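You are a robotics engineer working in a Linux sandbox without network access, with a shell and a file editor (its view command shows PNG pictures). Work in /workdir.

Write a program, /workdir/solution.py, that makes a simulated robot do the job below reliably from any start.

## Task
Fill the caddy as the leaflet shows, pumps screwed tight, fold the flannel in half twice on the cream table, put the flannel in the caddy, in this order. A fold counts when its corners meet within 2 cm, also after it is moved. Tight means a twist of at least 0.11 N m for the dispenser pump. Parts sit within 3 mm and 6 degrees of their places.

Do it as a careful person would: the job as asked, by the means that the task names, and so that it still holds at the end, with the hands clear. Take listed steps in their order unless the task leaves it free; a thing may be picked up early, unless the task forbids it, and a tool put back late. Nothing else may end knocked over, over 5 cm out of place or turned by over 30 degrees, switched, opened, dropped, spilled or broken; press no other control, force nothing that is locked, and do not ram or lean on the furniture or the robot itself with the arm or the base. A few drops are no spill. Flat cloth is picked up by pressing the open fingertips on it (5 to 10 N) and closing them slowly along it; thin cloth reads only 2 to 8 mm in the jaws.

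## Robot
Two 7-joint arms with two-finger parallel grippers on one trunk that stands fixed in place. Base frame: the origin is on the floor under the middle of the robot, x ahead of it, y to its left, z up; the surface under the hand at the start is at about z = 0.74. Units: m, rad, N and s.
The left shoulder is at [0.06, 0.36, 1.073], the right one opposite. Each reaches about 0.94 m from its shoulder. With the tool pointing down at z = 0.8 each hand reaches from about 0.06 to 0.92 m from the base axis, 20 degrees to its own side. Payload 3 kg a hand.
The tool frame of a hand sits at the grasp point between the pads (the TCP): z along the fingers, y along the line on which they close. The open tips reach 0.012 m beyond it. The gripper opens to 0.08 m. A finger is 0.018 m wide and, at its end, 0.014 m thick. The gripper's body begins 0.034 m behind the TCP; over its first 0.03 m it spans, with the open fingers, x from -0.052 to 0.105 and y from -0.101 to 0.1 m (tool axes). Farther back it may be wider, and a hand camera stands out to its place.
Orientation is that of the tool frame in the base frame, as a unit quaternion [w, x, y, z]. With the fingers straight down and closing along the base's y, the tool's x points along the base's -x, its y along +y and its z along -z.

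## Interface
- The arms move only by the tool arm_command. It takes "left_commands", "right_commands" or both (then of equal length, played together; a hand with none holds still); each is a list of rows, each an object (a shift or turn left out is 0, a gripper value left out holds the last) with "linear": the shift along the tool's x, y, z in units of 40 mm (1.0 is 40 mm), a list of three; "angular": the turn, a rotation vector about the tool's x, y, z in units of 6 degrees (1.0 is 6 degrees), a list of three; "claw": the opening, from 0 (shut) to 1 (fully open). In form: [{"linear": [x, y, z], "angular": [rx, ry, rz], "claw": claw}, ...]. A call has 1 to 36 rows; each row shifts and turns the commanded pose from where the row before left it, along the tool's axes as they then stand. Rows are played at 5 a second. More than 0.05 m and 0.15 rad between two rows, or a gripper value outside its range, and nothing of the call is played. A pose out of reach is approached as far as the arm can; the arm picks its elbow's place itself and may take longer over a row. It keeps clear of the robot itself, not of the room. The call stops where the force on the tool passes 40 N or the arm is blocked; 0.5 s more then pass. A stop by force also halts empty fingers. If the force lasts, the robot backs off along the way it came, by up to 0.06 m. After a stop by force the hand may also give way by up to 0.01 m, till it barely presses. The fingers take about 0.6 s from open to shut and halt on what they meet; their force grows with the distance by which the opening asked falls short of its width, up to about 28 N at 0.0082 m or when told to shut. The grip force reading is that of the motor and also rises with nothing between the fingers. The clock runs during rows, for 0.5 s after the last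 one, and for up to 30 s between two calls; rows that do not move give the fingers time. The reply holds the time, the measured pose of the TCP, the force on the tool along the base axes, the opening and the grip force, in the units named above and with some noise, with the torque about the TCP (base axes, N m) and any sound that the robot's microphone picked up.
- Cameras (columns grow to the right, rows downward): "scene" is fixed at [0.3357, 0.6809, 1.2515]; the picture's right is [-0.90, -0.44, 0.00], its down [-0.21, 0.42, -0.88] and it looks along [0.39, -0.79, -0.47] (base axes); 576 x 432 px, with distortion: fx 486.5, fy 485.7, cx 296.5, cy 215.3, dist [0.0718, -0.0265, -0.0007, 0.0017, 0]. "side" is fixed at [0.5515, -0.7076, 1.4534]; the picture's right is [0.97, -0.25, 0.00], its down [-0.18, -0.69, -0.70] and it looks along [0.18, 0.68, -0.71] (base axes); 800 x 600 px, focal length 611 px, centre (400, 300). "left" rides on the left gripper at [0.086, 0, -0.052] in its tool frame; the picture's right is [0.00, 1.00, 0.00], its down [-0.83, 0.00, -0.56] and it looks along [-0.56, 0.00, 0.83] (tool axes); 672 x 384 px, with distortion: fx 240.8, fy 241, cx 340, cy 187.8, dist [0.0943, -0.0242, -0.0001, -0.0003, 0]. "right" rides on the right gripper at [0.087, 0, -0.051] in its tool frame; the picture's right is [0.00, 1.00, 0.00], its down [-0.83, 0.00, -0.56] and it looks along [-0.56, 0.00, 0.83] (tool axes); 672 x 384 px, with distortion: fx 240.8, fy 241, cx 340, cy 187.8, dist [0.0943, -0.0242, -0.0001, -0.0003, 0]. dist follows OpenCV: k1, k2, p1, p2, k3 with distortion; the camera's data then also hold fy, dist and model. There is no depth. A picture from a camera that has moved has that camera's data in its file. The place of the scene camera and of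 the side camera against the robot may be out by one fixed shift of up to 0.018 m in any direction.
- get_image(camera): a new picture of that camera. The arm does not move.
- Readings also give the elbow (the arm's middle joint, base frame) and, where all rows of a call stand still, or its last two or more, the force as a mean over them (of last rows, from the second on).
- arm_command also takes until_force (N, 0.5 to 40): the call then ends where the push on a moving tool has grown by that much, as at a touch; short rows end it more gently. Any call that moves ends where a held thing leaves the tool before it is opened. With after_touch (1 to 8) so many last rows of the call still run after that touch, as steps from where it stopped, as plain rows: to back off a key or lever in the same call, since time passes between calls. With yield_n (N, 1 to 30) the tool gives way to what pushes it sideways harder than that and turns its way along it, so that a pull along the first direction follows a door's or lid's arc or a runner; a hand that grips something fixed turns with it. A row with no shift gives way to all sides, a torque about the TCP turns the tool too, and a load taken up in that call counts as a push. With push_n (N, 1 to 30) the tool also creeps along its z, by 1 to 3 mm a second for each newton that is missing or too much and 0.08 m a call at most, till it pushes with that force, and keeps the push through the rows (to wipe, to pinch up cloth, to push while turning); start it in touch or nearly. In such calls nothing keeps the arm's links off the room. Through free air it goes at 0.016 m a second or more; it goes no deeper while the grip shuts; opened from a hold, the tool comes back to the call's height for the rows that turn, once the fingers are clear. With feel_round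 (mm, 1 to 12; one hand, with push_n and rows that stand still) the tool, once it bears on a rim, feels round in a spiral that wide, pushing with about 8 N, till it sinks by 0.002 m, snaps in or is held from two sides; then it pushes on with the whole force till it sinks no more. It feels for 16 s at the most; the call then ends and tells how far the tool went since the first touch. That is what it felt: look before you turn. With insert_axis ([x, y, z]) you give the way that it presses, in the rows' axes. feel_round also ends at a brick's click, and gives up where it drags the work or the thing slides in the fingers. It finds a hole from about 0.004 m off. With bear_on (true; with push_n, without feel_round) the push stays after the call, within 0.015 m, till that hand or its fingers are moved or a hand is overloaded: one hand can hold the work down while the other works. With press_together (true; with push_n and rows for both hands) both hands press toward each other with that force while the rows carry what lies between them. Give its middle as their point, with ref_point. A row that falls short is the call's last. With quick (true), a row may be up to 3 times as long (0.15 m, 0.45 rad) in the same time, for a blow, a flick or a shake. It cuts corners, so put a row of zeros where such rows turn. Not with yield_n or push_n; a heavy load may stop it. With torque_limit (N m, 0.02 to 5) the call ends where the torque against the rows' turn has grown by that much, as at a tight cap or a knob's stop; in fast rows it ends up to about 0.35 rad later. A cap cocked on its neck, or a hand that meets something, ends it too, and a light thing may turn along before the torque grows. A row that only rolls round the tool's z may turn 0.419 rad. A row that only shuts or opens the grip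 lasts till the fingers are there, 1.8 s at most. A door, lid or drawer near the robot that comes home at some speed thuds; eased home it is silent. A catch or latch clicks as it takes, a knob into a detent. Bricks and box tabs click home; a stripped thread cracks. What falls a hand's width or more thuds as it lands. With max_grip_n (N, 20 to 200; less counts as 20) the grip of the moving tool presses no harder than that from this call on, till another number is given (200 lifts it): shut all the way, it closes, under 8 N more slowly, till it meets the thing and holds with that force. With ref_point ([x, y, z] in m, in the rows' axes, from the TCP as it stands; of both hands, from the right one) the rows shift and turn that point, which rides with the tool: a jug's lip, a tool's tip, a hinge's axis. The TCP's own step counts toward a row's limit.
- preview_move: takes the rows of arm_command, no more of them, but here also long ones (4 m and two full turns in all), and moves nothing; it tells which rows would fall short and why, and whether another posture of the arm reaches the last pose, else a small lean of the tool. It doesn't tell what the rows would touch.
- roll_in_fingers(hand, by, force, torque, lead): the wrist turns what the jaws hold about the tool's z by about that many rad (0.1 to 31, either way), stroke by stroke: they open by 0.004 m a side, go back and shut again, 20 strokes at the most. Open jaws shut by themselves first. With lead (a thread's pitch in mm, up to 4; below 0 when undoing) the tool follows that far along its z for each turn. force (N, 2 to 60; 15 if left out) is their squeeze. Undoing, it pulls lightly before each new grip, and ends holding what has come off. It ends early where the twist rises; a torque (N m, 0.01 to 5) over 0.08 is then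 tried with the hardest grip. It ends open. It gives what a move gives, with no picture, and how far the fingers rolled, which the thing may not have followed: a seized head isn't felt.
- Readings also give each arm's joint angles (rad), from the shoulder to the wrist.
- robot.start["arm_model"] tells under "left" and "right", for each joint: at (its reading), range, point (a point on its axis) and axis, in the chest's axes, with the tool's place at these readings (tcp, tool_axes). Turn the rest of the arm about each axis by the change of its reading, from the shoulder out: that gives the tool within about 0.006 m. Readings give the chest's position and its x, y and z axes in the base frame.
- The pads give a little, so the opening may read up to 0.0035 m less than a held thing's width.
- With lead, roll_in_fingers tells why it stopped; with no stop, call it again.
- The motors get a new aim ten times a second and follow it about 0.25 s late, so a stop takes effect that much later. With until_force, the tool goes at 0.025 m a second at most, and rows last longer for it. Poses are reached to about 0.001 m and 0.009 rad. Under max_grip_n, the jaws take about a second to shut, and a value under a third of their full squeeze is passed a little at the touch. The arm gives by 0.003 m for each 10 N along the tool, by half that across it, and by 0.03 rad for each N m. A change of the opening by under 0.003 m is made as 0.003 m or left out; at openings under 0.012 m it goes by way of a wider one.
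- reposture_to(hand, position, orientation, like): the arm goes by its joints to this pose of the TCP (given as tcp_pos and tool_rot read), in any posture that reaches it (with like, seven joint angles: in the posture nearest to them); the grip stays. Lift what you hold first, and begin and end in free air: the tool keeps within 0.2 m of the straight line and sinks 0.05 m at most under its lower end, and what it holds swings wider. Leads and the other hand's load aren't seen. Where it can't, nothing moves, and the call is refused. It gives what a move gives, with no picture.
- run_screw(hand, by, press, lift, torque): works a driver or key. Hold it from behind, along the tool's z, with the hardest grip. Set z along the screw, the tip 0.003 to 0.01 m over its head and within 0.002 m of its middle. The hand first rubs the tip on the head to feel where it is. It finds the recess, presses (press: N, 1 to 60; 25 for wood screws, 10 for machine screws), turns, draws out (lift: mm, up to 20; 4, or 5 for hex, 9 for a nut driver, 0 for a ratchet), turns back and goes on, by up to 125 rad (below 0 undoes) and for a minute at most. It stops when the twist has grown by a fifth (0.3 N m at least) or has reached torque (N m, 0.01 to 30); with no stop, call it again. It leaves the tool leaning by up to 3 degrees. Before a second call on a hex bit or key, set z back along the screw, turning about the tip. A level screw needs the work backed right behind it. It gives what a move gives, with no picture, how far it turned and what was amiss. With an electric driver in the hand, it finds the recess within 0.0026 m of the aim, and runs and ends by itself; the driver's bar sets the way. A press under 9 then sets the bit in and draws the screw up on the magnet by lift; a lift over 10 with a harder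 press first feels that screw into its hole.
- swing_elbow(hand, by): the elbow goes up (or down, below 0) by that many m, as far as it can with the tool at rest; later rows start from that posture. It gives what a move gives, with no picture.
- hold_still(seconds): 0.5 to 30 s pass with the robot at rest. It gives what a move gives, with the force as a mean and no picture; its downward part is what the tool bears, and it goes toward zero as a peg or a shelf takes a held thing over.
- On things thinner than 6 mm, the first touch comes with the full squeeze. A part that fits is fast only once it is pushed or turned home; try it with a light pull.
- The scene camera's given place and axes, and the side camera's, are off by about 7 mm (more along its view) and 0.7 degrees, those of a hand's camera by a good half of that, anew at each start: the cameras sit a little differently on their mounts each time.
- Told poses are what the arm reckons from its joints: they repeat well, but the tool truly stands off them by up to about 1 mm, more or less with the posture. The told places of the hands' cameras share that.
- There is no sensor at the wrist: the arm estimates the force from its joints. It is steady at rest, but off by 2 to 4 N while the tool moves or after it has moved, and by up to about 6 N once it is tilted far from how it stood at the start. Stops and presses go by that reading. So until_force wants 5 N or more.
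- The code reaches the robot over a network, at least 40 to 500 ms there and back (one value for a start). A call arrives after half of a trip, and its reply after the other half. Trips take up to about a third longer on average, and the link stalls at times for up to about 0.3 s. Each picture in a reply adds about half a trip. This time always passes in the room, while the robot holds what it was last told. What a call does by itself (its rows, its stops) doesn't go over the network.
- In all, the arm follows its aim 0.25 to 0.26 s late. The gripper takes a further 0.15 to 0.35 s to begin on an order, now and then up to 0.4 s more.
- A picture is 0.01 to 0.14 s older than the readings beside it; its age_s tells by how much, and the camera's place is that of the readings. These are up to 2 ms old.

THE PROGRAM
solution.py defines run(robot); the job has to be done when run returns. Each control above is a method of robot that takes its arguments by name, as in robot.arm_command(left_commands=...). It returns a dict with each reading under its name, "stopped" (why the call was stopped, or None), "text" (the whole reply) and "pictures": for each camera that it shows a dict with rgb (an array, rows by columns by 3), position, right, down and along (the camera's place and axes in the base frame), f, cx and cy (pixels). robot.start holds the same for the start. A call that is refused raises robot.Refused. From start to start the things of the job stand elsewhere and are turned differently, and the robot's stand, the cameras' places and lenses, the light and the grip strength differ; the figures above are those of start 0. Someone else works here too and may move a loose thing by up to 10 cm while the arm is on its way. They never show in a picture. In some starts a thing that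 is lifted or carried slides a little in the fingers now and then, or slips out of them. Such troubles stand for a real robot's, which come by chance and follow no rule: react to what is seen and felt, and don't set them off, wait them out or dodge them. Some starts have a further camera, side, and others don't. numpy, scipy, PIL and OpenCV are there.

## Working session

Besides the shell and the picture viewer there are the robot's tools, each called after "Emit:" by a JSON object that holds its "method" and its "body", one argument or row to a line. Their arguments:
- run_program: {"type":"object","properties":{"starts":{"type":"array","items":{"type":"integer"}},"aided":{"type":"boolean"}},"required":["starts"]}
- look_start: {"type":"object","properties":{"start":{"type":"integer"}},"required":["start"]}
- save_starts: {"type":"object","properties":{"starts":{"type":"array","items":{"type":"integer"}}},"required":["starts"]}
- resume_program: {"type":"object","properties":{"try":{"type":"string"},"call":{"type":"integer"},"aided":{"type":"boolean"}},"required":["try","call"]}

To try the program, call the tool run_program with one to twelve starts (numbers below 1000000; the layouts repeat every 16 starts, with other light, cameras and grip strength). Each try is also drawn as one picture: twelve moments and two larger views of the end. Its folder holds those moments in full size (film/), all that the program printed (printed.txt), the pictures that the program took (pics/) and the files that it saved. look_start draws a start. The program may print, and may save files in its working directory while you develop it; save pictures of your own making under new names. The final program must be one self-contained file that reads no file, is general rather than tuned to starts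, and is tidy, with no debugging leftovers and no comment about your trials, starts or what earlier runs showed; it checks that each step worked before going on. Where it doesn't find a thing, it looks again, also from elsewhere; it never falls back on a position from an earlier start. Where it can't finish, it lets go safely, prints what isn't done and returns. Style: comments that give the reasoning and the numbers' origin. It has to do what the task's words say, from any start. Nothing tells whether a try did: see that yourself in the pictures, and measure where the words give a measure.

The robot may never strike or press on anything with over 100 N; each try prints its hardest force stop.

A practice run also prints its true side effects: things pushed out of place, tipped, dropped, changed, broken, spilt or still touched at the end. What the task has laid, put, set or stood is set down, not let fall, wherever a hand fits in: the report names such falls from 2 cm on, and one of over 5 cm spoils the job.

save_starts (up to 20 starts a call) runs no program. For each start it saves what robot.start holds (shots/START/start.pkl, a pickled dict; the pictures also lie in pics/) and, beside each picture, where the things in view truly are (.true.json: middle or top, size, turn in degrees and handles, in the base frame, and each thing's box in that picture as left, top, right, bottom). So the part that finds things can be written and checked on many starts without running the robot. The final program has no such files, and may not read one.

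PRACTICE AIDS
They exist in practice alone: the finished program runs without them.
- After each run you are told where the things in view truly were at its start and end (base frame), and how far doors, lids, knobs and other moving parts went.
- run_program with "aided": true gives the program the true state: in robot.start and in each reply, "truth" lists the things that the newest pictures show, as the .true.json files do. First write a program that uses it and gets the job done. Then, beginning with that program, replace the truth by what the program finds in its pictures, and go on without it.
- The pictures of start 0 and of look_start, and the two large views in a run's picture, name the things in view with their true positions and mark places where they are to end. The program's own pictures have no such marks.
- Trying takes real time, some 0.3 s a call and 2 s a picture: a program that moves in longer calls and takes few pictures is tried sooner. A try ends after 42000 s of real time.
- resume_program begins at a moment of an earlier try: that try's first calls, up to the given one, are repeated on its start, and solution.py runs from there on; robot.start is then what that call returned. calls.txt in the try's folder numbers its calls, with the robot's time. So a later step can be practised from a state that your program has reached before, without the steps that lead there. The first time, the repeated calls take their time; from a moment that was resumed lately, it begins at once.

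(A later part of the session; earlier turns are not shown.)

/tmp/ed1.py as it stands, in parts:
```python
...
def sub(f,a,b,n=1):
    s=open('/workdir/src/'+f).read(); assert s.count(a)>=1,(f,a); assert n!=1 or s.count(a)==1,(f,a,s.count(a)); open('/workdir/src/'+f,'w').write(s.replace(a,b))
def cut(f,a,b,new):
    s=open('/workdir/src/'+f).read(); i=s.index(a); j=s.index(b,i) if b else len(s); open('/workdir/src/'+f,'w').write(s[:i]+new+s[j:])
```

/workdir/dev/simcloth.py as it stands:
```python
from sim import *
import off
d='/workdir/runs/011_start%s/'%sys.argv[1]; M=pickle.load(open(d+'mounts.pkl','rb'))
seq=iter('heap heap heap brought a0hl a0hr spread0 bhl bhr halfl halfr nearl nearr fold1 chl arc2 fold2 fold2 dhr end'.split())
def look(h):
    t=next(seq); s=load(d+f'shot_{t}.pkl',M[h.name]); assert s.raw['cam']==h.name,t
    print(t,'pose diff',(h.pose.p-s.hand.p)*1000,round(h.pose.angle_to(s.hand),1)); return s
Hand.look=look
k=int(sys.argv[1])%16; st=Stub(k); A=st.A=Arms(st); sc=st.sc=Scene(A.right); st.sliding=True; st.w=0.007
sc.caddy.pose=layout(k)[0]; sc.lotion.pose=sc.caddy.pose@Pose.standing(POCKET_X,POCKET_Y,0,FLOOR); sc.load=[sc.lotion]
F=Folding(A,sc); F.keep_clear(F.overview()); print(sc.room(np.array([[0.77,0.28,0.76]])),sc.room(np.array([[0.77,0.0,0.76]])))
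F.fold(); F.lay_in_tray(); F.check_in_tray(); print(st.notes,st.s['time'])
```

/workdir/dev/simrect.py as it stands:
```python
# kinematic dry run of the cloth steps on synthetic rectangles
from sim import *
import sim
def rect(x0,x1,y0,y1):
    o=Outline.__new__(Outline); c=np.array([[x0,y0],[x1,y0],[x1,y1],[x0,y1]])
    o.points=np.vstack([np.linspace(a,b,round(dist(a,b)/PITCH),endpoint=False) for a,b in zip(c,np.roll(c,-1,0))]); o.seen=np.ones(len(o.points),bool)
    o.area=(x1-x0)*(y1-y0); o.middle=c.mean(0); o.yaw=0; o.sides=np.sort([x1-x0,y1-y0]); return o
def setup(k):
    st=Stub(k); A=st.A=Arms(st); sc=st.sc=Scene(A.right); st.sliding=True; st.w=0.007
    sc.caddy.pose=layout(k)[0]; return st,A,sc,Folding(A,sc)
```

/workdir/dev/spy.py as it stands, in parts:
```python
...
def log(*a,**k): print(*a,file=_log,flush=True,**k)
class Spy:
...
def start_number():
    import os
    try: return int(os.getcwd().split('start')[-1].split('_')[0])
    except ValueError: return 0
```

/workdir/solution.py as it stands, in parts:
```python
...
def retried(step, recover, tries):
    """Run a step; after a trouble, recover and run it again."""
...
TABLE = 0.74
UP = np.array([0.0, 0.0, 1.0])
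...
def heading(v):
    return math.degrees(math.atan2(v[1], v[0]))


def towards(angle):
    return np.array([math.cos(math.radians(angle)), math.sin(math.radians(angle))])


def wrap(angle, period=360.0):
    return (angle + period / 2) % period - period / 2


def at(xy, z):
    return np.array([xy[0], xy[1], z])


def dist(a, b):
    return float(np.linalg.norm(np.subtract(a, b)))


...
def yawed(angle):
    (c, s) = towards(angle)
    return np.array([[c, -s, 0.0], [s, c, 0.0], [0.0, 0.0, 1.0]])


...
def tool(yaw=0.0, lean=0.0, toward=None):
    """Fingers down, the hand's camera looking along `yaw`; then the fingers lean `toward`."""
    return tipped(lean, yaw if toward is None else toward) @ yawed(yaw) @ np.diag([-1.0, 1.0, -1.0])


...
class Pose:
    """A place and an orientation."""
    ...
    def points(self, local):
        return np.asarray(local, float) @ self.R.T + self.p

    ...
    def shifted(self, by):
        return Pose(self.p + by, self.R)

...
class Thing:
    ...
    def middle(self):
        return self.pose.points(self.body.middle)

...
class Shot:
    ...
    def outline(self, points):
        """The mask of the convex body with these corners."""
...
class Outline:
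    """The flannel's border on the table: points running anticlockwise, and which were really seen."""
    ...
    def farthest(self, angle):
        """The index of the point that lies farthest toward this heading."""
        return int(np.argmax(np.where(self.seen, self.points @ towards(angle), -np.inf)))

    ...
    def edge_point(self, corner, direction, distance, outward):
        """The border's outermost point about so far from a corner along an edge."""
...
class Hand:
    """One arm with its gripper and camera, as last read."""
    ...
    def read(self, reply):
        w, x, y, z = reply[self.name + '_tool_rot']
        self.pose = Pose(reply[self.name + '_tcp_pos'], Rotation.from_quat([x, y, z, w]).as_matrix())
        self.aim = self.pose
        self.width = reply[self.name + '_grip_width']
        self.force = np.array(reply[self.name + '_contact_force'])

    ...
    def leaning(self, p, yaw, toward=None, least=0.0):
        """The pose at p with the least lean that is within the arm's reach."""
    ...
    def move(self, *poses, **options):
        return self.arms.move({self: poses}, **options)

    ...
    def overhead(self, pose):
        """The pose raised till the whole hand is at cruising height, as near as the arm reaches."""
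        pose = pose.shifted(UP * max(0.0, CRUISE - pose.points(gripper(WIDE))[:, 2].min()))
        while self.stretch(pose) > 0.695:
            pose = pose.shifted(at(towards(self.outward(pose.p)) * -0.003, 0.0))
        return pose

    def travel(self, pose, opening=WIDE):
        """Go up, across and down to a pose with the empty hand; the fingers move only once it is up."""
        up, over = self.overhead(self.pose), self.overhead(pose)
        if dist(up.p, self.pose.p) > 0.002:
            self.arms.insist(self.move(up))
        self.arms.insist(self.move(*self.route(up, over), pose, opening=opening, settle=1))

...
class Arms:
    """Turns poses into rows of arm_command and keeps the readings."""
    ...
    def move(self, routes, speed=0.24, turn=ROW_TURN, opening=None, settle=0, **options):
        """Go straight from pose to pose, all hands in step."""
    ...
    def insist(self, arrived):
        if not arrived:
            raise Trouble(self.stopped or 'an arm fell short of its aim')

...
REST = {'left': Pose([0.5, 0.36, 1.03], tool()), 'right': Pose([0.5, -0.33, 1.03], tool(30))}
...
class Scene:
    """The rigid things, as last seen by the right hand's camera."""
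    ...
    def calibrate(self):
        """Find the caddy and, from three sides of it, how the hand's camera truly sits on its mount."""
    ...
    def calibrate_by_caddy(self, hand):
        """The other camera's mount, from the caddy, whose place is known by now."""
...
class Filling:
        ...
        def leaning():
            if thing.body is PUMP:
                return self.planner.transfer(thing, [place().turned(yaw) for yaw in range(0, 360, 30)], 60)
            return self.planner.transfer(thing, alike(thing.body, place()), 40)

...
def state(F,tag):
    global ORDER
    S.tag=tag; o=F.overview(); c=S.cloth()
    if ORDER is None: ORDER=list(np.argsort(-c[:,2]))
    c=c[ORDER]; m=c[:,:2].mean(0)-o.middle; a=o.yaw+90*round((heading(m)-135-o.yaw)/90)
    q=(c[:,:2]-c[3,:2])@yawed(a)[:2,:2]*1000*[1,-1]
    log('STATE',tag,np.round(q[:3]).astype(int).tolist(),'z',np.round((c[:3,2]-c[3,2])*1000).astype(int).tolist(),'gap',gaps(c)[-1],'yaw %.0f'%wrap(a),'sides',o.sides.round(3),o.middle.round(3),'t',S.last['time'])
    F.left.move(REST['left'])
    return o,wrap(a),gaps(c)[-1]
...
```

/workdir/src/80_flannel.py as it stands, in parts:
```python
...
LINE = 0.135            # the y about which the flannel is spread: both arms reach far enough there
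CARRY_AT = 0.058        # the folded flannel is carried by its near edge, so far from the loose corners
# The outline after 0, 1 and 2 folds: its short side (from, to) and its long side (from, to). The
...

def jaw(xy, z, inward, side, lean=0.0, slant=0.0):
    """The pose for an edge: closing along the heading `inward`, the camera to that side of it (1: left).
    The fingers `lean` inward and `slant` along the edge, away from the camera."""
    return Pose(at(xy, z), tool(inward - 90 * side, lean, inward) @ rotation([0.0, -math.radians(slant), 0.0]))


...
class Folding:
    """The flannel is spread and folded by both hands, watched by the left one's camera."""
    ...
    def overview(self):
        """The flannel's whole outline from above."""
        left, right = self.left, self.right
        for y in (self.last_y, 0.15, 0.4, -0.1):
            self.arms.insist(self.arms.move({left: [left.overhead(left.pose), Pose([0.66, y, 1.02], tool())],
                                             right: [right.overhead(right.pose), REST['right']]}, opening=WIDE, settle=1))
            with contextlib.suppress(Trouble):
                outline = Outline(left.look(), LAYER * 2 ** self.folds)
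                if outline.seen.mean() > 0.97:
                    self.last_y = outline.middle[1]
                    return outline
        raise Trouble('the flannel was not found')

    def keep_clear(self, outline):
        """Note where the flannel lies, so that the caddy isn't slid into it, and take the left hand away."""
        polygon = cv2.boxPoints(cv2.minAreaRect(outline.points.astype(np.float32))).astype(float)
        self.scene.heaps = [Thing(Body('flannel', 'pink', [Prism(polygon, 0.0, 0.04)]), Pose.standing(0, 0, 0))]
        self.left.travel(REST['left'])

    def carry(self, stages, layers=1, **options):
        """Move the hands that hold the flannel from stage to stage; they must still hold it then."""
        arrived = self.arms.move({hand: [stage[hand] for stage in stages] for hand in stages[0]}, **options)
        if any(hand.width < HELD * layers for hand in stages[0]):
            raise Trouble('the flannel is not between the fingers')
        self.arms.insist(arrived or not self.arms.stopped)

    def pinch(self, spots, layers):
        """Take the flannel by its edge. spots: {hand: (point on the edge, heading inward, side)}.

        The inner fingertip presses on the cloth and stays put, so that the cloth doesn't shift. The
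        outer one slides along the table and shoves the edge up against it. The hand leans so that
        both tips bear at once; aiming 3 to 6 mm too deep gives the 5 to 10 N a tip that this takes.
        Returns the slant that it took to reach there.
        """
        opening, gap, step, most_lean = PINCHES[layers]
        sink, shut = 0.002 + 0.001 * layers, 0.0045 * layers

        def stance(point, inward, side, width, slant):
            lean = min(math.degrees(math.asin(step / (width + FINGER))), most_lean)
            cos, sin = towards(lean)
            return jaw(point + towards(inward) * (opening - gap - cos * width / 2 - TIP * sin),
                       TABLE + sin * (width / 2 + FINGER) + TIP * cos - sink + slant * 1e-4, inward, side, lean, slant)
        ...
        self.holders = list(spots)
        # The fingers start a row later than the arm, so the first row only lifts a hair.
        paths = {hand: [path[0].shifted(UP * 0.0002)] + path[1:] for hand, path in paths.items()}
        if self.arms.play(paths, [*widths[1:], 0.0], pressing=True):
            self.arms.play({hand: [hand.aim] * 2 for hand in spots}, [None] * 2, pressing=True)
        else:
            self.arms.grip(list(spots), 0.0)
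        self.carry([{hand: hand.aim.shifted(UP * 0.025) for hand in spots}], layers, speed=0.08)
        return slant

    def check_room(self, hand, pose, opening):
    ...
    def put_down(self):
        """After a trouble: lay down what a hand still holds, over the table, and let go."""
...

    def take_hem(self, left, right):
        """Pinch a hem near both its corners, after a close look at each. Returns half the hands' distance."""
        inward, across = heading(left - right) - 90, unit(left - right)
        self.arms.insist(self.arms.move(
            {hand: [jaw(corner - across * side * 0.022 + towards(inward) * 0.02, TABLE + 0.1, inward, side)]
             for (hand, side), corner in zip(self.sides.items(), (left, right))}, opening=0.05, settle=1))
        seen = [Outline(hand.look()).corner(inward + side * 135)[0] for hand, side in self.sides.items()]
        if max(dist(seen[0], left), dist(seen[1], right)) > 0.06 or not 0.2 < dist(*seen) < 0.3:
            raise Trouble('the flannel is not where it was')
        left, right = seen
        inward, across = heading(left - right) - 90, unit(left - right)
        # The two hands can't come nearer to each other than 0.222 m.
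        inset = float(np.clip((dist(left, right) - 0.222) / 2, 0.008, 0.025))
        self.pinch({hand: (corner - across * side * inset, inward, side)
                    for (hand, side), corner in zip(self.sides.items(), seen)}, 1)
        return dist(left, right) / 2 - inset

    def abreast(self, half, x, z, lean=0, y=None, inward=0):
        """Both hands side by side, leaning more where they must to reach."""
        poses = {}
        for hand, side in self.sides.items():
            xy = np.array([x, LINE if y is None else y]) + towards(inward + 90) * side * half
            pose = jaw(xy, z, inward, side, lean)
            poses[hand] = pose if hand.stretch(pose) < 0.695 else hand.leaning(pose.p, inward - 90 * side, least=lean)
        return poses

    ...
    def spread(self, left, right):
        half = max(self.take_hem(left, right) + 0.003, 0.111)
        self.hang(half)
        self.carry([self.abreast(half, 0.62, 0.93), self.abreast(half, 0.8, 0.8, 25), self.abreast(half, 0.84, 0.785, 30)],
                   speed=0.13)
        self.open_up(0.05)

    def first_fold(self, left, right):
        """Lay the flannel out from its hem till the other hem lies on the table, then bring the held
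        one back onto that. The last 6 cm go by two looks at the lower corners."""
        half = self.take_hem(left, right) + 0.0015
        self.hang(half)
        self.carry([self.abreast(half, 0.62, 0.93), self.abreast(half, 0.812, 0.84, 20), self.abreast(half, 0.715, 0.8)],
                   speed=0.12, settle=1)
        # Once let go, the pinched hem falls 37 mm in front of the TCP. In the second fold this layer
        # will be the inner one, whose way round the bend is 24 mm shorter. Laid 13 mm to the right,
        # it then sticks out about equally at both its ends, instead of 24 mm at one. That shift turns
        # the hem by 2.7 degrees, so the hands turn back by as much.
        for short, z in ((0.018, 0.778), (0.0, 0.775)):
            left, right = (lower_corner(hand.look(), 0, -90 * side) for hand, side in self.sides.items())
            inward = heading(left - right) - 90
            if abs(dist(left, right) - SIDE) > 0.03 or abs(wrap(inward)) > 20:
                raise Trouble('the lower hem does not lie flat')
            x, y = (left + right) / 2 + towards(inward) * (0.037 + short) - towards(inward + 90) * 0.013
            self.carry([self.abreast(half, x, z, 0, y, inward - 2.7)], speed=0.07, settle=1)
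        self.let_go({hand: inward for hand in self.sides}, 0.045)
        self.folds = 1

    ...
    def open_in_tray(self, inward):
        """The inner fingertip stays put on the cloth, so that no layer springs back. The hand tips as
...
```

View /workdir/v/a.png

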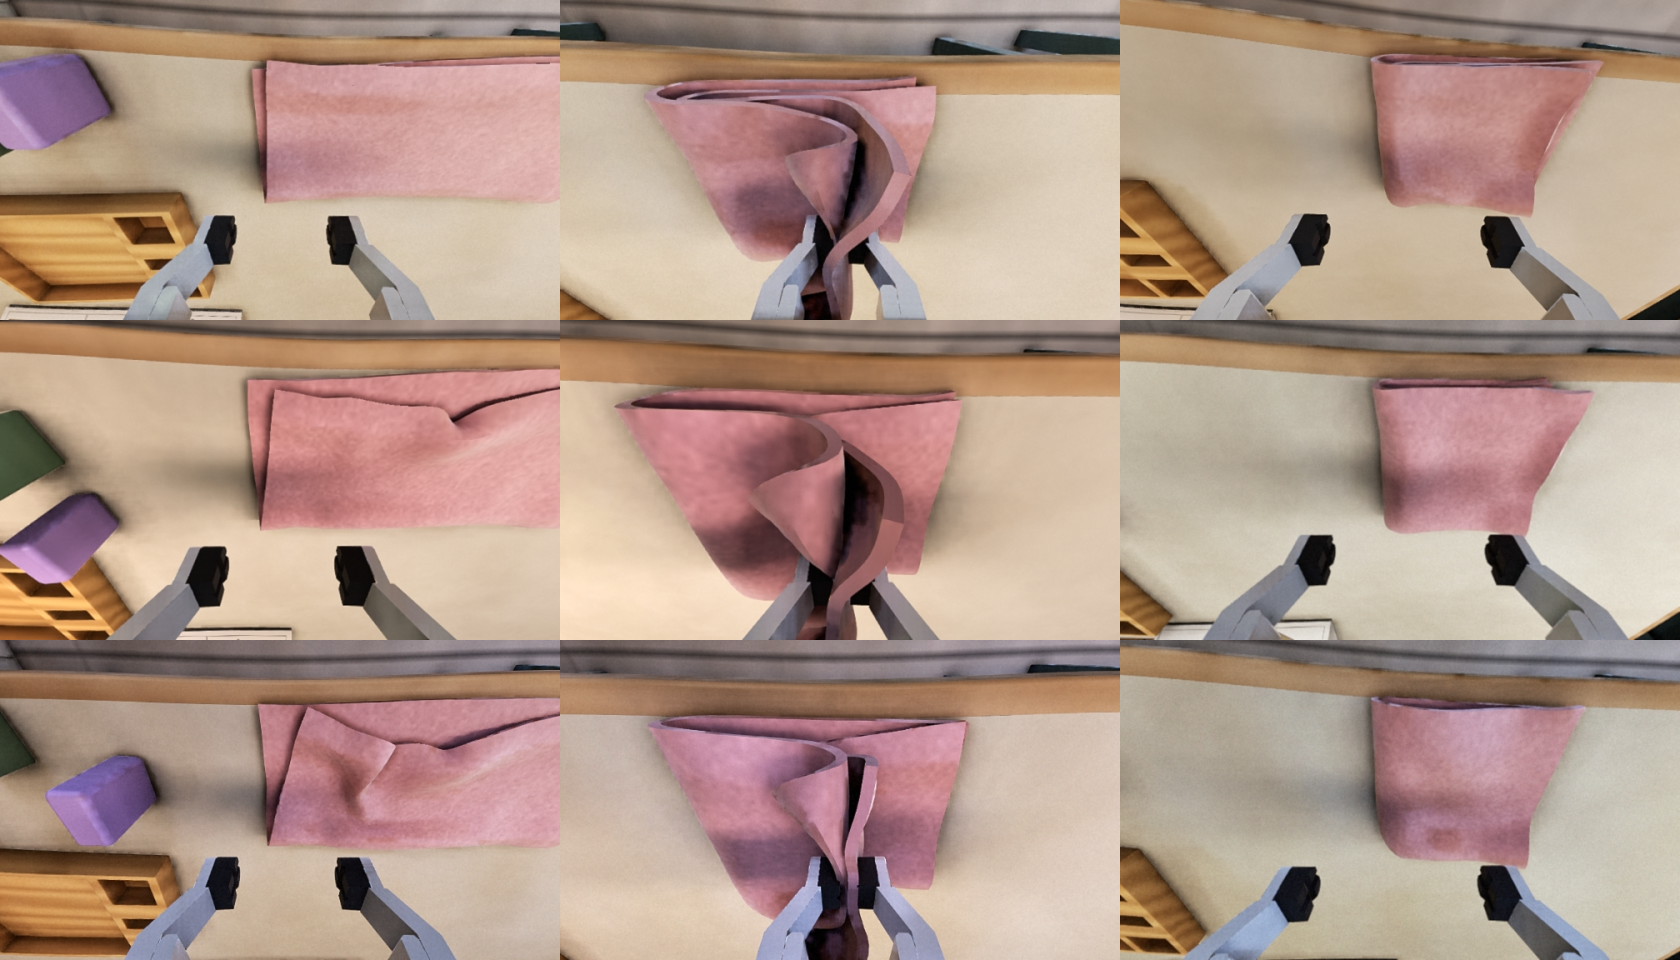

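```bash
cd /workdir; cat > /tmp/e.py <<'EOF'
exec(open('/tmp/ed1.py').read())
f='80_flannel.py'
sub(f,'''CARRY_AT = 0.058 ''','''# In the second fold the upper layer becomes the inner one, whose way round the bend is about so much
# shorter. So it is laid with a wave that takes up this length, else its corners would stick out.
SLACK = 0.02
ABREAST = 0.222         # the two hands can't come nearer to each other than this
CARRY_AT = 0.058 ''')
sub(f,'''        for y in (self.last_y, 0.15, 0.4, -0.1):
            self.arms.insist(self.arms.move({left: [left.overhead(left.pose), Pose([0.66, y, 1.02], tool())],''','''        for xy in ((0.66, self.last_y), (0.6, self.last_y), (0.63, 0.15), (0.63, 0.4), (0.63, -0.1)):
            self.arms.insist(self.arms.move({left: [left.overhead(left.pose), Pose(at(xy, 1.02), tool())],''')
sub(f,'def take_hem(self, left, right):','def take_hem(self, left, right, slack=0.0):')
sub(f,'''        # The two hands can't come nearer to each other than 0.222 m.
        inset = float(np.clip((dist(left, right) - 0.222) / 2, 0.008, 0.025))
''','''        inset = float(np.clip((dist(left, right) - slack - ABREAST) / 2, 0.008, 0.025))
''')
sub(f,'''            xy = np.array([x, LINE if y is None else y]) + towards(inward + 90) * side * half
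''','''            xy = np.array([x, LINE if y is None else y]) + towards(inward + 90) * side * max(half, ABREAST / 2)
''')
sub(f,'half = max(self.take_hem(left, right) + 0.003, 0.111)','half = self.take_hem(left, right) + 0.003')
sub(f,'half = self.take_hem(left, right) + 0.0015','half = self.take_hem(left, right, SLACK) + 0.0015')
cut(f,'        # Once let go, the pinched hem falls 37 mm','        for short, z in','''        # Once let go, the pinched hem falls 37 mm in front of the TCP. The hands aim to the right, so
        # that the corners there meet and all the slack is left for the end that is folded over.
''')
sub(f,'''            x, y = (left + right) / 2 + towards(inward) * (0.037 + short) - towards(inward + 90) * 0.013
            self.carry([self.abreast(half, x, z, 0, y, inward - 2.7)], speed=0.07, settle=1)
''','''            x, y = (left + right) / 2 + towards(inward) * (0.037 + short) - towards(inward + 90) * (SLACK / 2 + 0.004)
            self.carry([self.abreast(half - SLACK / 2, x, z, 0, y, inward - 1.3)], speed=0.07, settle=1)
''')
# no slant needed
sub(f,'''def jaw(xy, z, inward, side, lean=0.0, slant=0.0):
    """The pose for an edge: closing along the heading `inward`, the camera to that side of it (1: left).
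    The fingers `lean` inward and `slant` along the edge, away from the camera."""''','''def jaw(xy, z, inward, side, lean=0.0, slant=0.0):
    """The pose for an edge: closing along the heading `inward`, the camera to that side of it (1: left).
    The fingers `lean` inward and `slant` along the edge, the way the camera looks."""''')
sub(f,'''        Returns the slant that it took to reach there.
''','')
sub(f,'''        return slant
''','')
EOF
python3 /tmp/e.py; cat > dev/e15.py <<'EOF'
# ---- cloth trials: slack, carry on the table
import os
ORDER=None; P={}
def gaps(c): return np.round(sorted(np.linalg.norm((c[i]-c[j])[:2])*1000 for i in range(4) for j in range(i))).astype(int).tolist()
def look(h,tag): S.tag=tag; return h.look()
def state(F,tag):
    global ORDER
    S.tag=tag; o=F.overview(); c=S.cloth(tag)
    if ORDER is None: ORDER=list(np.argsort(-c[:,2]))
    c=c[ORDER]; m=c[:,:2].mean(0)-o.middle; a=o.yaw+90*round((heading(m)+135-o.yaw)/90)
    q=(c[:,:2]-c[3,:2])@yawed(a)[:2,:2]*1000
    log('STATE',tag,np.round(q[:3]).astype(int).tolist(),'z',np.round((c[:3,2]-c[3,2])*1000).astype(int).tolist(),'gap',gaps(c)[-1],'yaw %.0f'%wrap(a),'sides',o.sides.round(3),o.middle.round(3),'t',S.last['time'])
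    F.left.move(REST['left'])
    return o,wrap(a),gaps(c)[-1]
def lc(*a,f=lower_corner): r=f(*a); log('  lower corner',r); S.cloth('  '); return r
lower_corner=lc
def near(A,F,outline,inward,tag,depth=0.058,path=0):
    hand=A.right; ahead,leftward=towards(inward),towards(inward+90)
    corner=outline.points[outline.farthest(inward-135)]
    hand.travel(jaw(corner+leftward*depth+ahead*0.03,TABLE+0.11,inward,-1))
    close=Outline(look(hand,tag+'c'),0.022)
    edge=close.edge_point(close.points[close.farthest(inward-135)],leftward,depth,-ahead)
    F.pinch({hand:(edge,inward,-1)},4); look(hand,tag+'p'); log('  pinched',hand.width); S.cloth('  up')
    grip,final=edge+ahead*0.06,0; away=towards(final)
    end=np.array([0.68,0.08])+(yawed(final-inward)@at(grip-outline.middle,0))[:2]
    def over(xy,z,angle=final): return {hand:hand.leaning(at(xy,z),angle+90)}
    F.carry([over(grip+ahead*0.03,0.83,inward),over(grip+ahead*0.05,0.95,inward),over(grip+[0.02,-0.1],1.0,inward)],4,speed=0.1)
    F.carry([over(end+away*0.09,0.95),over(end+away*0.09,0.9)],4,speed=0.15,settle=3)
    F.carry([over(end+away*0.085,0.856),over(end+away*0.012,0.799),over(end,0.789),over(end,0.768)],4,speed=0.07,settle=1,pressing=True); look(hand,tag+'l'); S.cloth('  laid')
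    F.open_in_tray(final); hand.move(hand.aim.shifted(UP*0.06),speed=0.08)
STARTS=[0,4,5,16,20,21,32,36,37,48,52,53]
def run(robot):
    global SLACK
    globals()['S']=Spy(robot); A=Arms(S); sc=Scene(A.right); F=Folding(A,sc); t0=time.time(); k=STARTS.index(start_number()); out=[]
    SLACK=[0.016,0.02,0.024][k//4]; log('SLACK',SLACK)
    try:
        F.keep_clear(F.overview()); sc.calibrate(); sc.calibrate_by_caddy(A.left); pickle.dump({h.name:h.mount for h in A.hands},open('mounts.pkl','wb')); sc.heaps=[]
        f2=F.second_fold; F.second_fold=lambda o:(S.cloth('fold1'),f2(o))
        retried(F.fold,F.put_down,2); o,yaw,g=state(F,'fold'); out.append(g)
        for i in range(2):
            kw=dict(depth=[0.04,0.058][(k+i)%2]); log('CARRY',kw)
            try: near(A,F,o,yaw,'t%d'%i,**kw)
            except Trouble as e: log('  !',e); F.put_down(); F.folds=2
            o,yaw,g=state(F,'t%d_x'%i); out.append(g)
            if g>45: break
    except Exception as e: log(traceback.format_exc()); print('EXC',str(e)[:80])
    print(out,round(time.time()-t0),S.last['time'])
EOF
cat > /tmp/d.py <<'EOF'
import sys; sys.path.insert(0,'/workdir/dev')
from simrect import *
import sim
G=sim.__dict__
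class SS:
    tag=None; last={'time':0}
    def cloth(s,t=''): return np.random.rand(4,3)
G['S']=SS(); G['log']=print; exec(open('/workdir/dev/e15.py').read(),G)
st,A,sc,F=setup(0); Hand.look=lambda h:h
cur=[rect(0.605,0.745,0.0,0.145)]
G['Outline']=lambda *a:cur[0]
G['near'](A,F,cur[0],0,'t'); print(st.notes,st.s['time'])
EOF
./py /tmp/d.py && ./py dev/simcloth.py 0 | tail -2 && cat src/[0-9]*.py dev/spy.py dev/e15.py > solution.py
```

```text
  pinched 0.007
[] 27.400000000000002
end pose diff [-21.6   -6.05  31.92] 6.7
[('FAR', array([0.66, 0.08, 0.77]), 0.578, 119), ('FAR', array([0.66, 0.05, 0.77]), 0.592, 124), ('FAR', array([0.66, 0.03, 0.77]), 0.607, 129), ('FAR', array([0.66, 0.03, 0.77]), 0.607, 129), ('FAR', array([0.66, 0.03, 0.81]), 0.602, 129), ('FAR', array([0.66, 0.03, 0.86]), 0.599, 129), ('FAR', array([0.66, 0.03, 0.9 ]), 0.6, 129), ('FAR', array([0.66, 0.03, 0.91]), 0.597, 121)] 142.60000000000005
```

Emit:
{"method": "run_program", "body": {
  "starts": [0,4,5,16,20,21,32,36,37,48,52,53],
  "aided": true
}}

```text
start 0: the program ran to its end; ended at 209 s after 114 calls; force stops 0; side effects: none; picture: runs/024_start0/film.png
truly, at the start (base frame, m): caddy middle [0.823, -0.261, 0.755], turned -95.0 degrees; hand wash bottle middle [0.597, -0.214, 0.789], turned -89.0 degrees; hand lotion bottle middle [0.65, -0.313, 0.789], turned -86.0 degrees; soap bar middle [0.634, -0.119, 0.771], turned -3.0 degrees; dispenser pump middle [0.641, -0.386, 0.805], turned -90.0 degrees; dispenser pump middle [0.641, -0.446, 0.805], turned -90.0 degrees; flannel middle [0.765, 0.273, 0.761], its own corners [[0.864, 0.297, 0.744], [0.808, 0.173, 0.743], [0.818, 0.22, 0.769], [0.692, 0.39, 0.743]], 31% lying open; cream table top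 [0.915, -0.02, 0.74], turned -90.0 degrees; caddy top [0.82, -0.292, 0.746], turned -95.0 degrees; pump holder middle [0.648, -0.416, 0.777], turned -90.0 degrees
truly, at the end (base frame, m): caddy middle [0.823, -0.261, 0.755], turned -95.0 degrees; hand wash bottle middle [0.597, -0.214, 0.789], turned -89.0 degrees; hand lotion bottle middle [0.65, -0.313, 0.789], turned -86.0 degrees; soap bar middle [0.634, -0.119, 0.771], turned -3.0 degrees; dispenser pump middle [0.641, -0.386, 0.805], turned -90.0 degrees; dispenser pump middle [0.641, -0.446, 0.805], turned -90.0 degrees; flannel middle [0.681, 0.083, 0.753], its own corners [[0.614, 0.023, 0.755], [0.61, 0.02, 0.745], [0.629, 0.015, 0.748], [0.624, 0.017, 0.743]], 27% lying open; cream table top [0.915, -0.02, 0.74], turned -90.0 degrees; caddy top [0.82, -0.292, 0.746], turned -95.0 degrees; pump holder middle [0.648, -0.416, 0.777], turned -90.0 degrees
[12, 17, 20] 1930 209.3

start 4: the program ran to its end; ended at 208 s after 115 calls; force stops 0; side effects: none; picture: runs/024_start4/film.png
truly, at the start (base frame, m): caddy middle [0.851, -0.329, 0.755], turned -92.0 degrees; hand wash bottle middle [0.633, -0.181, 0.789], turned -79.0 degrees; hand lotion bottle middle [0.636, -0.295, 0.789], turned -102.0 degrees; soap bar middle [0.705, -0.157, 0.771], turned 8.0 degrees; dispenser pump middle [0.639, -0.427, 0.805], turned -108.0 degrees; dispenser pump middle [0.62, -0.484, 0.805], turned -108.0 degrees; flannel middle [0.765, 0.273, 0.761], its own corners [[0.864, 0.296, 0.744], [0.808, 0.173, 0.743], [0.818, 0.22, 0.769], [0.692, 0.39, 0.743]], 31% lying open; cream table top [0.915, -0.02, 0.74], turned -90.0 degrees; caddy top [0.85, -0.36, 0.746], turned -92.0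 degrees; pump holder middle [0.636, -0.457, 0.777], turned -108.0 degrees
truly, at the end (base frame, m): caddy middle [0.851, -0.329, 0.755], turned -92.0 degrees; hand wash bottle middle [0.633, -0.181, 0.789], turned -79.0 degrees; hand lotion bottle middle [0.636, -0.295, 0.789], turned -102.0 degrees; soap bar middle [0.705, -0.157, 0.771], turned 8.0 degrees; dispenser pump middle [0.639, -0.427, 0.805], turned -108.0 degrees; dispenser pump middle [0.62, -0.484, 0.805], turned -108.0 degrees; flannel middle [0.677, 0.08, 0.754], its own corners [[0.618, 0.014, 0.76], [0.612, 0.017, 0.748], [0.628, 0.008, 0.747], [0.618, 0.013, 0.743]], 26% lying open; cream table top [0.915, -0.02, 0.74], turned -90.0 degrees; caddy top [0.85, -0.36, 0.746], turned -92.0 degrees; pump holder middle [0.636, -0.457, 0.777], turned -108.0 degrees
[13, 21, 18] 1893 208.1

start 5: the program ran to its end; ended at 234 s after 114 calls; force stops 0; side effects: none; picture: runs/024_start5/film.png
truly, at the start (base frame, m): caddy middle [0.816, -0.211, 0.755], turned -87.0 degrees; hand wash bottle middle [0.613, -0.192, 0.789], turned -92.0 degrees; hand lotion bottle middle [0.647, -0.305, 0.789], turned -75.0 degrees; soap bar middle [0.597, -0.13, 0.771], turned 3.0 degrees; dispenser pump middle [0.677, -0.401, 0.805], turned -122.0 degrees; dispenser pump middle [0.645, -0.451, 0.805], turned -122.0 degrees; flannel middle [0.765, 0.273, 0.761], its own corners [[0.864, 0.296, 0.744], [0.808, 0.173, 0.743], [0.818, 0.22, 0.769], [0.692, 0.39, 0.743]], 31% lying open; cream table top [0.915, -0.02, 0.74], turned -90.0 degrees; caddy top [0.818, -0.242, 0.746], turned -87.0 degrees; pump holder middle [0.667, -0.43, 0.777], turned -122.0 degrees
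truly, at the end (base frame, m): caddy middle [0.816, -0.211, 0.755], turned -87.0 degrees; hand wash bottle middle [0.613, -0.192, 0.789], turned -92.0 degrees; hand lotion bottle middle [0.647, -0.305, 0.789], turned -75.0 degrees; soap bar middle [0.597, -0.13, 0.771], turned 3.0 degrees; dispenser pump middle [0.677, -0.401, 0.805], turned -122.0 degrees; dispenser pump middle [0.645, -0.451, 0.805], turned -122.0 degrees; flannel middle [0.676, 0.076, 0.753], its own corners [[0.615, 0.009, 0.757], [0.605, 0.016, 0.746], [0.628, 0.006, 0.748], [0.62, 0.009, 0.743]], 26% lying open; cream table top [0.915, -0.02, 0.74], turned -90.0 degrees; caddy top [0.818, -0.242, 0.746], turned -87.0 degrees; pump holder middle [0.667, -0.43, 0.777], turned -122.0 degrees
[13, 18, 25] 2234 233.5

start 16: the program ran to its end; ended at 245 s after 115 calls; force stops 0; side effects: none; picture: runs/024_start16/film.png
truly, at the start (base frame, m): caddy middle [0.823, -0.261, 0.755], turned -95.0 degrees; hand wash bottle middle [0.597, -0.214, 0.789], turned -89.0 degrees; hand lotion bottle middle [0.65, -0.313, 0.789], turned -86.0 degrees; soap bar middle [0.634, -0.119, 0.771], turned -3.0 degrees; dispenser pump middle [0.64, -0.386, 0.805], turned -90.0 degrees; dispenser pump middle [0.641, -0.446, 0.805], turned -90.0 degrees; flannel middle [0.765, 0.273, 0.761], its own corners [[0.864, 0.296, 0.744], [0.808, 0.173, 0.743], [0.818, 0.22, 0.769], [0.692, 0.39, 0.743]], 31% lying open; cream table top [0.915, -0.02, 0.74], turned -90.0 degrees; caddy top [0.82, -0.292, 0.746], turned -95.0 degrees; pump holder middle [0.648, -0.416, 0.777], turned -90.0 degrees
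truly, at the end (base frame, m): caddy middle [0.823, -0.261, 0.755], turned -95.0 degrees; hand wash bottle middle [0.597, -0.214, 0.789], turned -89.0 degrees; hand lotion bottle middle [0.65, -0.313, 0.789], turned -86.0 degrees; soap bar middle [0.634, -0.119, 0.771], turned -3.0 degrees; dispenser pump middle [0.64, -0.386, 0.805], turned -90.0 degrees; dispenser pump middle [0.641, -0.446, 0.805], turned -90.0 degrees; flannel middle [0.681, 0.075, 0.753], its own corners [[0.61, 0.018, 0.759], [0.609, 0.02, 0.748], [0.623, 0.009, 0.746], [0.617, 0.015, 0.743]], 27% lying open; cream table top [0.915, -0.02, 0.74], turned -90.0 degrees; caddy top [0.82, -0.292, 0.746], turned -95.0 degrees; pump holder middle [0.648, -0.416, 0.777], turned -90.0 degrees
[18, 21, 18] 2235 244.6

start 20: the program ran to its end; ended at 236 s after 115 calls; force stops 0; side effects: none; picture: runs/024_start20/film.png
truly, at the start (base frame, m): caddy middle [0.851, -0.329, 0.755], turned -92.0 degrees; hand wash bottle middle [0.633, -0.181, 0.789], turned -79.0 degrees; hand lotion bottle middle [0.636, -0.295, 0.789], turned -102.0 degrees; soap bar middle [0.705, -0.157, 0.771], turned 8.0 degrees; dispenser pump middle [0.639, -0.427, 0.805], turned -108.0 degrees; dispenser pump middle [0.62, -0.484, 0.805], turned -108.0 degrees; flannel middle [0.765, 0.273, 0.761], its own corners [[0.864, 0.296, 0.744], [0.808, 0.173, 0.743], [0.818, 0.22, 0.769], [0.692, 0.39, 0.743]], 31% lying open; cream table top [0.915, -0.02, 0.74], turned -90.0 degrees; caddy top [0.85, -0.36, 0.746], turned -92.0 degrees; pump holder middle [0.636, -0.457, 0.777], turned -108.0 degrees
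truly, at the end (base frame, m): caddy middle [0.851, -0.329, 0.755], turned -92.0 degrees; hand wash bottle middle [0.633, -0.181, 0.789], turned -79.0 degrees; hand lotion bottle middle [0.636, -0.295, 0.789], turned -102.0 degrees; soap bar middle [0.705, -0.157, 0.771], turned 8.0 degrees; dispenser pump middle [0.639, -0.427, 0.805], turned -108.0 degrees; dispenser pump middle [0.62, -0.484, 0.805], turned -108.0 degrees; flannel middle [0.677, 0.082, 0.754], its own corners [[0.612, 0.013, 0.759], [0.621, 0.017, 0.754], [0.625, 0.01, 0.748], [0.616, 0.012, 0.743]], 26% lying open; cream table top [0.915, -0.02, 0.74], turned -90.0 degrees; caddy top [0.85, -0.36, 0.746], turned -92.0 degrees; pump holder middle [0.636, -0.457, 0.777], turned -108.0 degrees
[6, 10, 13] 2248 235.6

start 21: the program ran to its end; ended at 217 s after 114 calls; force stops 0; side effects: none; picture: runs/024_start21/film.png
truly, at the start (base frame, m): caddy middle [0.816, -0.211, 0.755], turned -87.0 degrees; hand wash bottle middle [0.613, -0.192, 0.789], turned -92.0 degrees; hand lotion bottle middle [0.647, -0.305, 0.789], turned -75.0 degrees; soap bar middle [0.597, -0.13, 0.771], turned 3.0 degrees; dispenser pump middle [0.677, -0.401, 0.805], turned -122.0 degrees; dispenser pump middle [0.645, -0.451, 0.805], turned -122.0 degrees; flannel middle [0.765, 0.273, 0.761], its own corners [[0.864, 0.296, 0.744], [0.808, 0.173, 0.743], [0.818, 0.22, 0.769], [0.692, 0.39, 0.743]], 31% lying open; cream table top [0.915, -0.02, 0.74], turned -90.0 degrees; caddy top [0.818, -0.242, 0.746], turned -87.0 degrees; pump holder middle [0.667, -0.43, 0.777], turned -122.0 degrees
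truly, at the end (base frame, m): caddy middle [0.816, -0.211, 0.755], turned -87.0 degrees; hand wash bottle middle [0.613, -0.192, 0.789], turned -92.0 degrees; hand lotion bottle middle [0.647, -0.305, 0.789], turned -75.0 degrees; soap bar middle [0.597, -0.13, 0.771], turned 3.0 degrees; dispenser pump middle [0.677, -0.401, 0.805], turned -122.0 degrees; dispenser pump middle [0.645, -0.451, 0.805], turned -122.0 degrees; flannel middle [0.68, 0.077, 0.753], its own corners [[0.614, 0.011, 0.759], [0.618, 0.015, 0.752], [0.638, 0.005, 0.748], [0.611, 0.02, 0.744]], 27% lying open; cream table top [0.915, -0.02, 0.74], turned -90.0 degrees; caddy top [0.818, -0.242, 0.746], turned -87.0 degrees; pump holder middle [0.667, -0.43, 0.777], turned -122.0 degrees
[16, 31, 31] 2021 216.6

start 32: the program ran to its end; ended at 235 s after 115 calls; force stops 0; side effects: none; picture: runs/024_start32/film.png
truly, at the start (base frame, m): caddy middle [0.823, -0.261, 0.755], turned -95.0 degrees; hand wash bottle middle [0.597, -0.214, 0.789], turned -89.0 degrees; hand lotion bottle middle [0.65, -0.313, 0.789], turned -86.0 degrees; soap bar middle [0.634, -0.119, 0.771], turned -3.0 degrees; dispenser pump middle [0.64, -0.386, 0.805], turned -90.0 degrees; dispenser pump middle [0.641, -0.446, 0.805], turned -90.0 degrees; flannel middle [0.765, 0.273, 0.761], its own corners [[0.864, 0.296, 0.744], [0.808, 0.173, 0.743], [0.818, 0.22, 0.769], [0.692, 0.39, 0.743]], 31% lying open; cream table top [0.915, -0.02, 0.74], turned -90.0 degrees; caddy top [0.82, -0.292, 0.746], turned -95.0 degrees; pump holder middle [0.648, -0.416, 0.777], turned -90.0 degrees
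truly, at the end (base frame, m): caddy middle [0.823, -0.261, 0.755], turned -95.0 degrees; hand wash bottle middle [0.597, -0.214, 0.789], turned -89.0 degrees; hand lotion bottle middle [0.65, -0.313, 0.789], turned -86.0 degrees; soap bar middle [0.634, -0.119, 0.771], turned -3.0 degrees; dispenser pump middle [0.64, -0.386, 0.805], turned -90.0 degrees; dispenser pump middle [0.641, -0.446, 0.805], turned -90.0 degrees; flannel middle [0.675, 0.082, 0.753], its own corners [[0.61, 0.016, 0.759], [0.604, 0.02, 0.748], [0.627, 0.009, 0.749], [0.614, 0.018, 0.743]], 26% lying open; cream table top [0.915, -0.02, 0.74], turned -90.0 degrees; caddy top [0.82, -0.292, 0.746], turned -95.0 degrees; pump holder middle [0.648, -0.416, 0.777], turned -90.0 degrees
[12, 18, 25] 2147 234.6

start 36: the program ran to its end; ended at 237 s after 114 calls; force stops 0; side effects: none; picture: runs/024_start36/film.png
truly, at the start (base frame, m): caddy middle [0.851, -0.329, 0.755], turned -92.0 degrees; hand wash bottle middle [0.633, -0.181, 0.789], turned -79.0 degrees; hand lotion bottle middle [0.636, -0.295, 0.789], turned -102.0 degrees; soap bar middle [0.705, -0.157, 0.771], turned 8.0 degrees; dispenser pump middle [0.639, -0.427, 0.805], turned -108.0 degrees; dispenser pump middle [0.62, -0.484, 0.805], turned -108.0 degrees; flannel middle [0.765, 0.273, 0.761], its own corners [[0.864, 0.296, 0.744], [0.808, 0.173, 0.743], [0.818, 0.22, 0.769], [0.692, 0.39, 0.743]], 31% lying open; cream table top [0.915, -0.02, 0.74], turned -90.0 degrees; caddy top [0.85, -0.36, 0.746], turned -92.0 degrees; pump holder middle [0.636, -0.457, 0.777], turned -108.0 degrees
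truly, at the end (base frame, m): caddy middle [0.851, -0.329, 0.755], turned -92.0 degrees; hand wash bottle middle [0.633, -0.181, 0.789], turned -79.0 degrees; hand lotion bottle middle [0.636, -0.295, 0.789], turned -102.0 degrees; soap bar middle [0.705, -0.157, 0.771], turned 8.0 degrees; dispenser pump middle [0.639, -0.427, 0.805], turned -108.0 degrees; dispenser pump middle [0.62, -0.484, 0.805], turned -108.0 degrees; flannel middle [0.678, 0.078, 0.754], its own corners [[0.611, 0.018, 0.766], [0.607, 0.023, 0.748], [0.623, 0.009, 0.748], [0.614, 0.016, 0.743]], 25% lying open; cream table top [0.915, -0.02, 0.74], turned -90.0 degrees; caddy top [0.85, -0.36, 0.746], turned -92.0 degrees; pump holder middle [0.636, -0.457, 0.777], turned -108.0 degrees
[18, 21, 21] 2177 236.5

start 37: the program ran to its end; ended at 213 s after 115 calls; force stops 0; side effects: none; picture: runs/024_start37/film.png
truly, at the start (base frame, m): caddy middle [0.816, -0.211, 0.755], turned -87.0 degrees; hand wash bottle middle [0.613, -0.192, 0.789], turned -92.0 degrees; hand lotion bottle middle [0.647, -0.305, 0.789], turned -75.0 degrees; soap bar middle [0.597, -0.13, 0.771], turned 3.0 degrees; dispenser pump middle [0.677, -0.401, 0.805], turned -122.0 degrees; dispenser pump middle [0.645, -0.451, 0.805], turned -122.0 degrees; flannel middle [0.765, 0.273, 0.761], its own corners [[0.864, 0.296, 0.744], [0.808, 0.173, 0.743], [0.818, 0.22, 0.769], [0.692, 0.39, 0.743]], 31% lying open; cream table top [0.915, -0.02, 0.74], turned -90.0 degrees; caddy top [0.818, -0.242, 0.746], turned -87.0 degrees; pump holder middle [0.667, -0.43, 0.777], turned -122.0 degrees
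truly, at the end (base frame, m): caddy middle [0.816, -0.211, 0.755], turned -87.0 degrees; hand wash bottle middle [0.613, -0.192, 0.789], turned -92.0 degrees; hand lotion bottle middle [0.647, -0.305, 0.789], turned -75.0 degrees; soap bar middle [0.597, -0.13, 0.771], turned 3.0 degrees; dispenser pump middle [0.677, -0.401, 0.805], turned -122.0 degrees; dispenser pump middle [0.645, -0.451, 0.805], turned -122.0 degrees; flannel middle [0.678, 0.079, 0.754], its own corners [[0.614, 0.009, 0.76], [0.619, 0.014, 0.754], [0.625, 0.009, 0.748], [0.61, 0.015, 0.743]], 26% lying open; cream table top [0.915, -0.02, 0.74], turned -90.0 degrees; caddy top [0.818, -0.242, 0.746], turned -87.0 degrees; pump holder middle [0.667, -0.43, 0.777], turned -122.0 degrees
[10, 13, 16] 1951 212.7

start 48: the program ran to its end; ended at 230 s after 114 calls; force stops 0; side effects: none; picture: runs/024_start48/film.png
truly, at the start (base frame, m): caddy middle [0.823, -0.261, 0.755], turned -95.0 degrees; hand wash bottle middle [0.597, -0.214, 0.789], turned -89.0 degrees; hand lotion bottle middle [0.65, -0.313, 0.789], turned -86.0 degrees; soap bar middle [0.634, -0.119, 0.771], turned -3.0 degrees; dispenser pump middle [0.64, -0.386, 0.805], turned -90.0 degrees; dispenser pump middle [0.641, -0.446, 0.805], turned -90.0 degrees; flannel middle [0.765, 0.273, 0.761], its own corners [[0.864, 0.296, 0.744], [0.808, 0.173, 0.743], [0.818, 0.22, 0.769], [0.692, 0.39, 0.743]], 31% lying open; cream table top [0.915, -0.02, 0.74], turned -90.0 degrees; caddy top [0.82, -0.292, 0.746], turned -95.0 degrees; pump holder middle [0.648, -0.416, 0.777], turned -90.0 degrees
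truly, at the end (base frame, m): caddy middle [0.823, -0.261, 0.755], turned -95.0 degrees; hand wash bottle middle [0.597, -0.214, 0.789], turned -89.0 degrees; hand lotion bottle middle [0.65, -0.313, 0.789], turned -86.0 degrees; soap bar middle [0.634, -0.119, 0.771], turned -3.0 degrees; dispenser pump middle [0.64, -0.386, 0.805], turned -90.0 degrees; dispenser pump middle [0.641, -0.446, 0.805], turned -90.0 degrees; flannel middle [0.682, 0.079, 0.754], its own corners [[0.609, 0.028, 0.761], [0.607, 0.033, 0.75], [0.619, 0.015, 0.745], [0.613, 0.022, 0.743]], 27% lying open; cream table top [0.915, -0.02, 0.74], turned -90.0 degrees; caddy top [0.82, -0.292, 0.746], turned -95.0 degrees; pump holder middle [0.648, -0.416, 0.777], turned -90.0 degrees
[13, 24, 22] 2097 230.3

start 52: the program ran to its end; ended at 198 s after 114 calls; force stops 0; side effects: none; picture: runs/024_start52/film.png
truly, at the start (base frame, m): caddy middle [0.851, -0.329, 0.755], turned -92.0 degrees; hand wash bottle middle [0.633, -0.181, 0.789], turned -79.0 degrees; hand lotion bottle middle [0.636, -0.295, 0.789], turned -102.0 degrees; soap bar middle [0.705, -0.157, 0.771], turned 8.0 degrees; dispenser pump middle [0.639, -0.427, 0.805], turned -108.0 degrees; dispenser pump middle [0.62, -0.484, 0.805], turned -108.0 degrees; flannel middle [0.765, 0.273, 0.761], its own corners [[0.864, 0.296, 0.744], [0.808, 0.173, 0.743], [0.818, 0.22, 0.769], [0.692, 0.39, 0.743]], 31% lying open; cream table top [0.915, -0.02, 0.74], turned -90.0 degrees; caddy top [0.85, -0.36, 0.746], turned -92.0 degrees; pump holder middle [0.636, -0.457, 0.777], turned -108.0 degrees
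truly, at the end (base frame, m): caddy middle [0.851, -0.329, 0.755], turned -92.0 degrees; hand wash bottle middle [0.633, -0.181, 0.789], turned -79.0 degrees; hand lotion bottle middle [0.636, -0.295, 0.789], turned -102.0 degrees; soap bar middle [0.705, -0.157, 0.771], turned 8.0 degrees; dispenser pump middle [0.639, -0.427, 0.805], turned -108.0 degrees; dispenser pump middle [0.62, -0.484, 0.805], turned -108.0 degrees; flannel middle [0.676, 0.075, 0.754], its own corners [[0.606, 0.016, 0.754], [0.615, 0.017, 0.751], [0.63, 0.006, 0.748], [0.6, 0.013, 0.743]], 26% lying open; cream table top [0.915, -0.02, 0.74], turned -90.0 degrees; caddy top [0.85, -0.36, 0.746], turned -92.0 degrees; pump holder middle [0.636, -0.457, 0.777], turned -108.0 degrees
[15, 20, 31] 1934 197.5

start 53: the program ran to its end; ended at 264 s after 114 calls; force stops 0; side effects: none; picture: runs/024_start53/film.png
truly, at the start (base frame, m): caddy middle [0.816, -0.211, 0.755], turned -87.0 degrees; hand wash bottle middle [0.613, -0.192, 0.789], turned -92.0 degrees; hand lotion bottle middle [0.647, -0.305, 0.789], turned -75.0 degrees; soap bar middle [0.597, -0.13, 0.771], turned 3.0 degrees; dispenser pump middle [0.677, -0.401, 0.805], turned -122.0 degrees; dispenser pump middle [0.645, -0.451, 0.805], turned -122.0 degrees; flannel middle [0.765, 0.273, 0.761], its own corners [[0.864, 0.296, 0.744], [0.808, 0.173, 0.743], [0.818, 0.22, 0.769], [0.692, 0.39, 0.743]], 31% lying open; cream table top [0.915, -0.02, 0.74], turned -90.0 degrees; caddy top [0.818, -0.242, 0.746], turned -87.0 degrees; pump holder middle [0.667, -0.43, 0.777], turned -122.0 degrees
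truly, at the end (base frame, m): caddy middle [0.816, -0.211, 0.755], turned -87.0 degrees; hand wash bottle middle [0.613, -0.192, 0.789], turned -92.0 degrees; hand lotion bottle middle [0.647, -0.305, 0.789], turned -75.0 degrees; soap bar middle [0.597, -0.13, 0.771], turned 3.0 degrees; dispenser pump middle [0.677, -0.401, 0.805], turned -122.0 degrees; dispenser pump middle [0.645, -0.451, 0.805], turned -122.0 degrees; flannel middle [0.681, 0.078, 0.755], its own corners [[0.625, 0.011, 0.772], [0.62, 0.023, 0.758], [0.631, 0.014, 0.753], [0.618, 0.036, 0.743]], 26% lying open; cream table top [0.915, -0.02, 0.74], turned -90.0 degrees; caddy top [0.818, -0.242, 0.746], turned -87.0 degrees; pump holder middle [0.667, -0.43, 0.777], turned -122.0 degrees
[21, 32, 26] 2525 263.8
```

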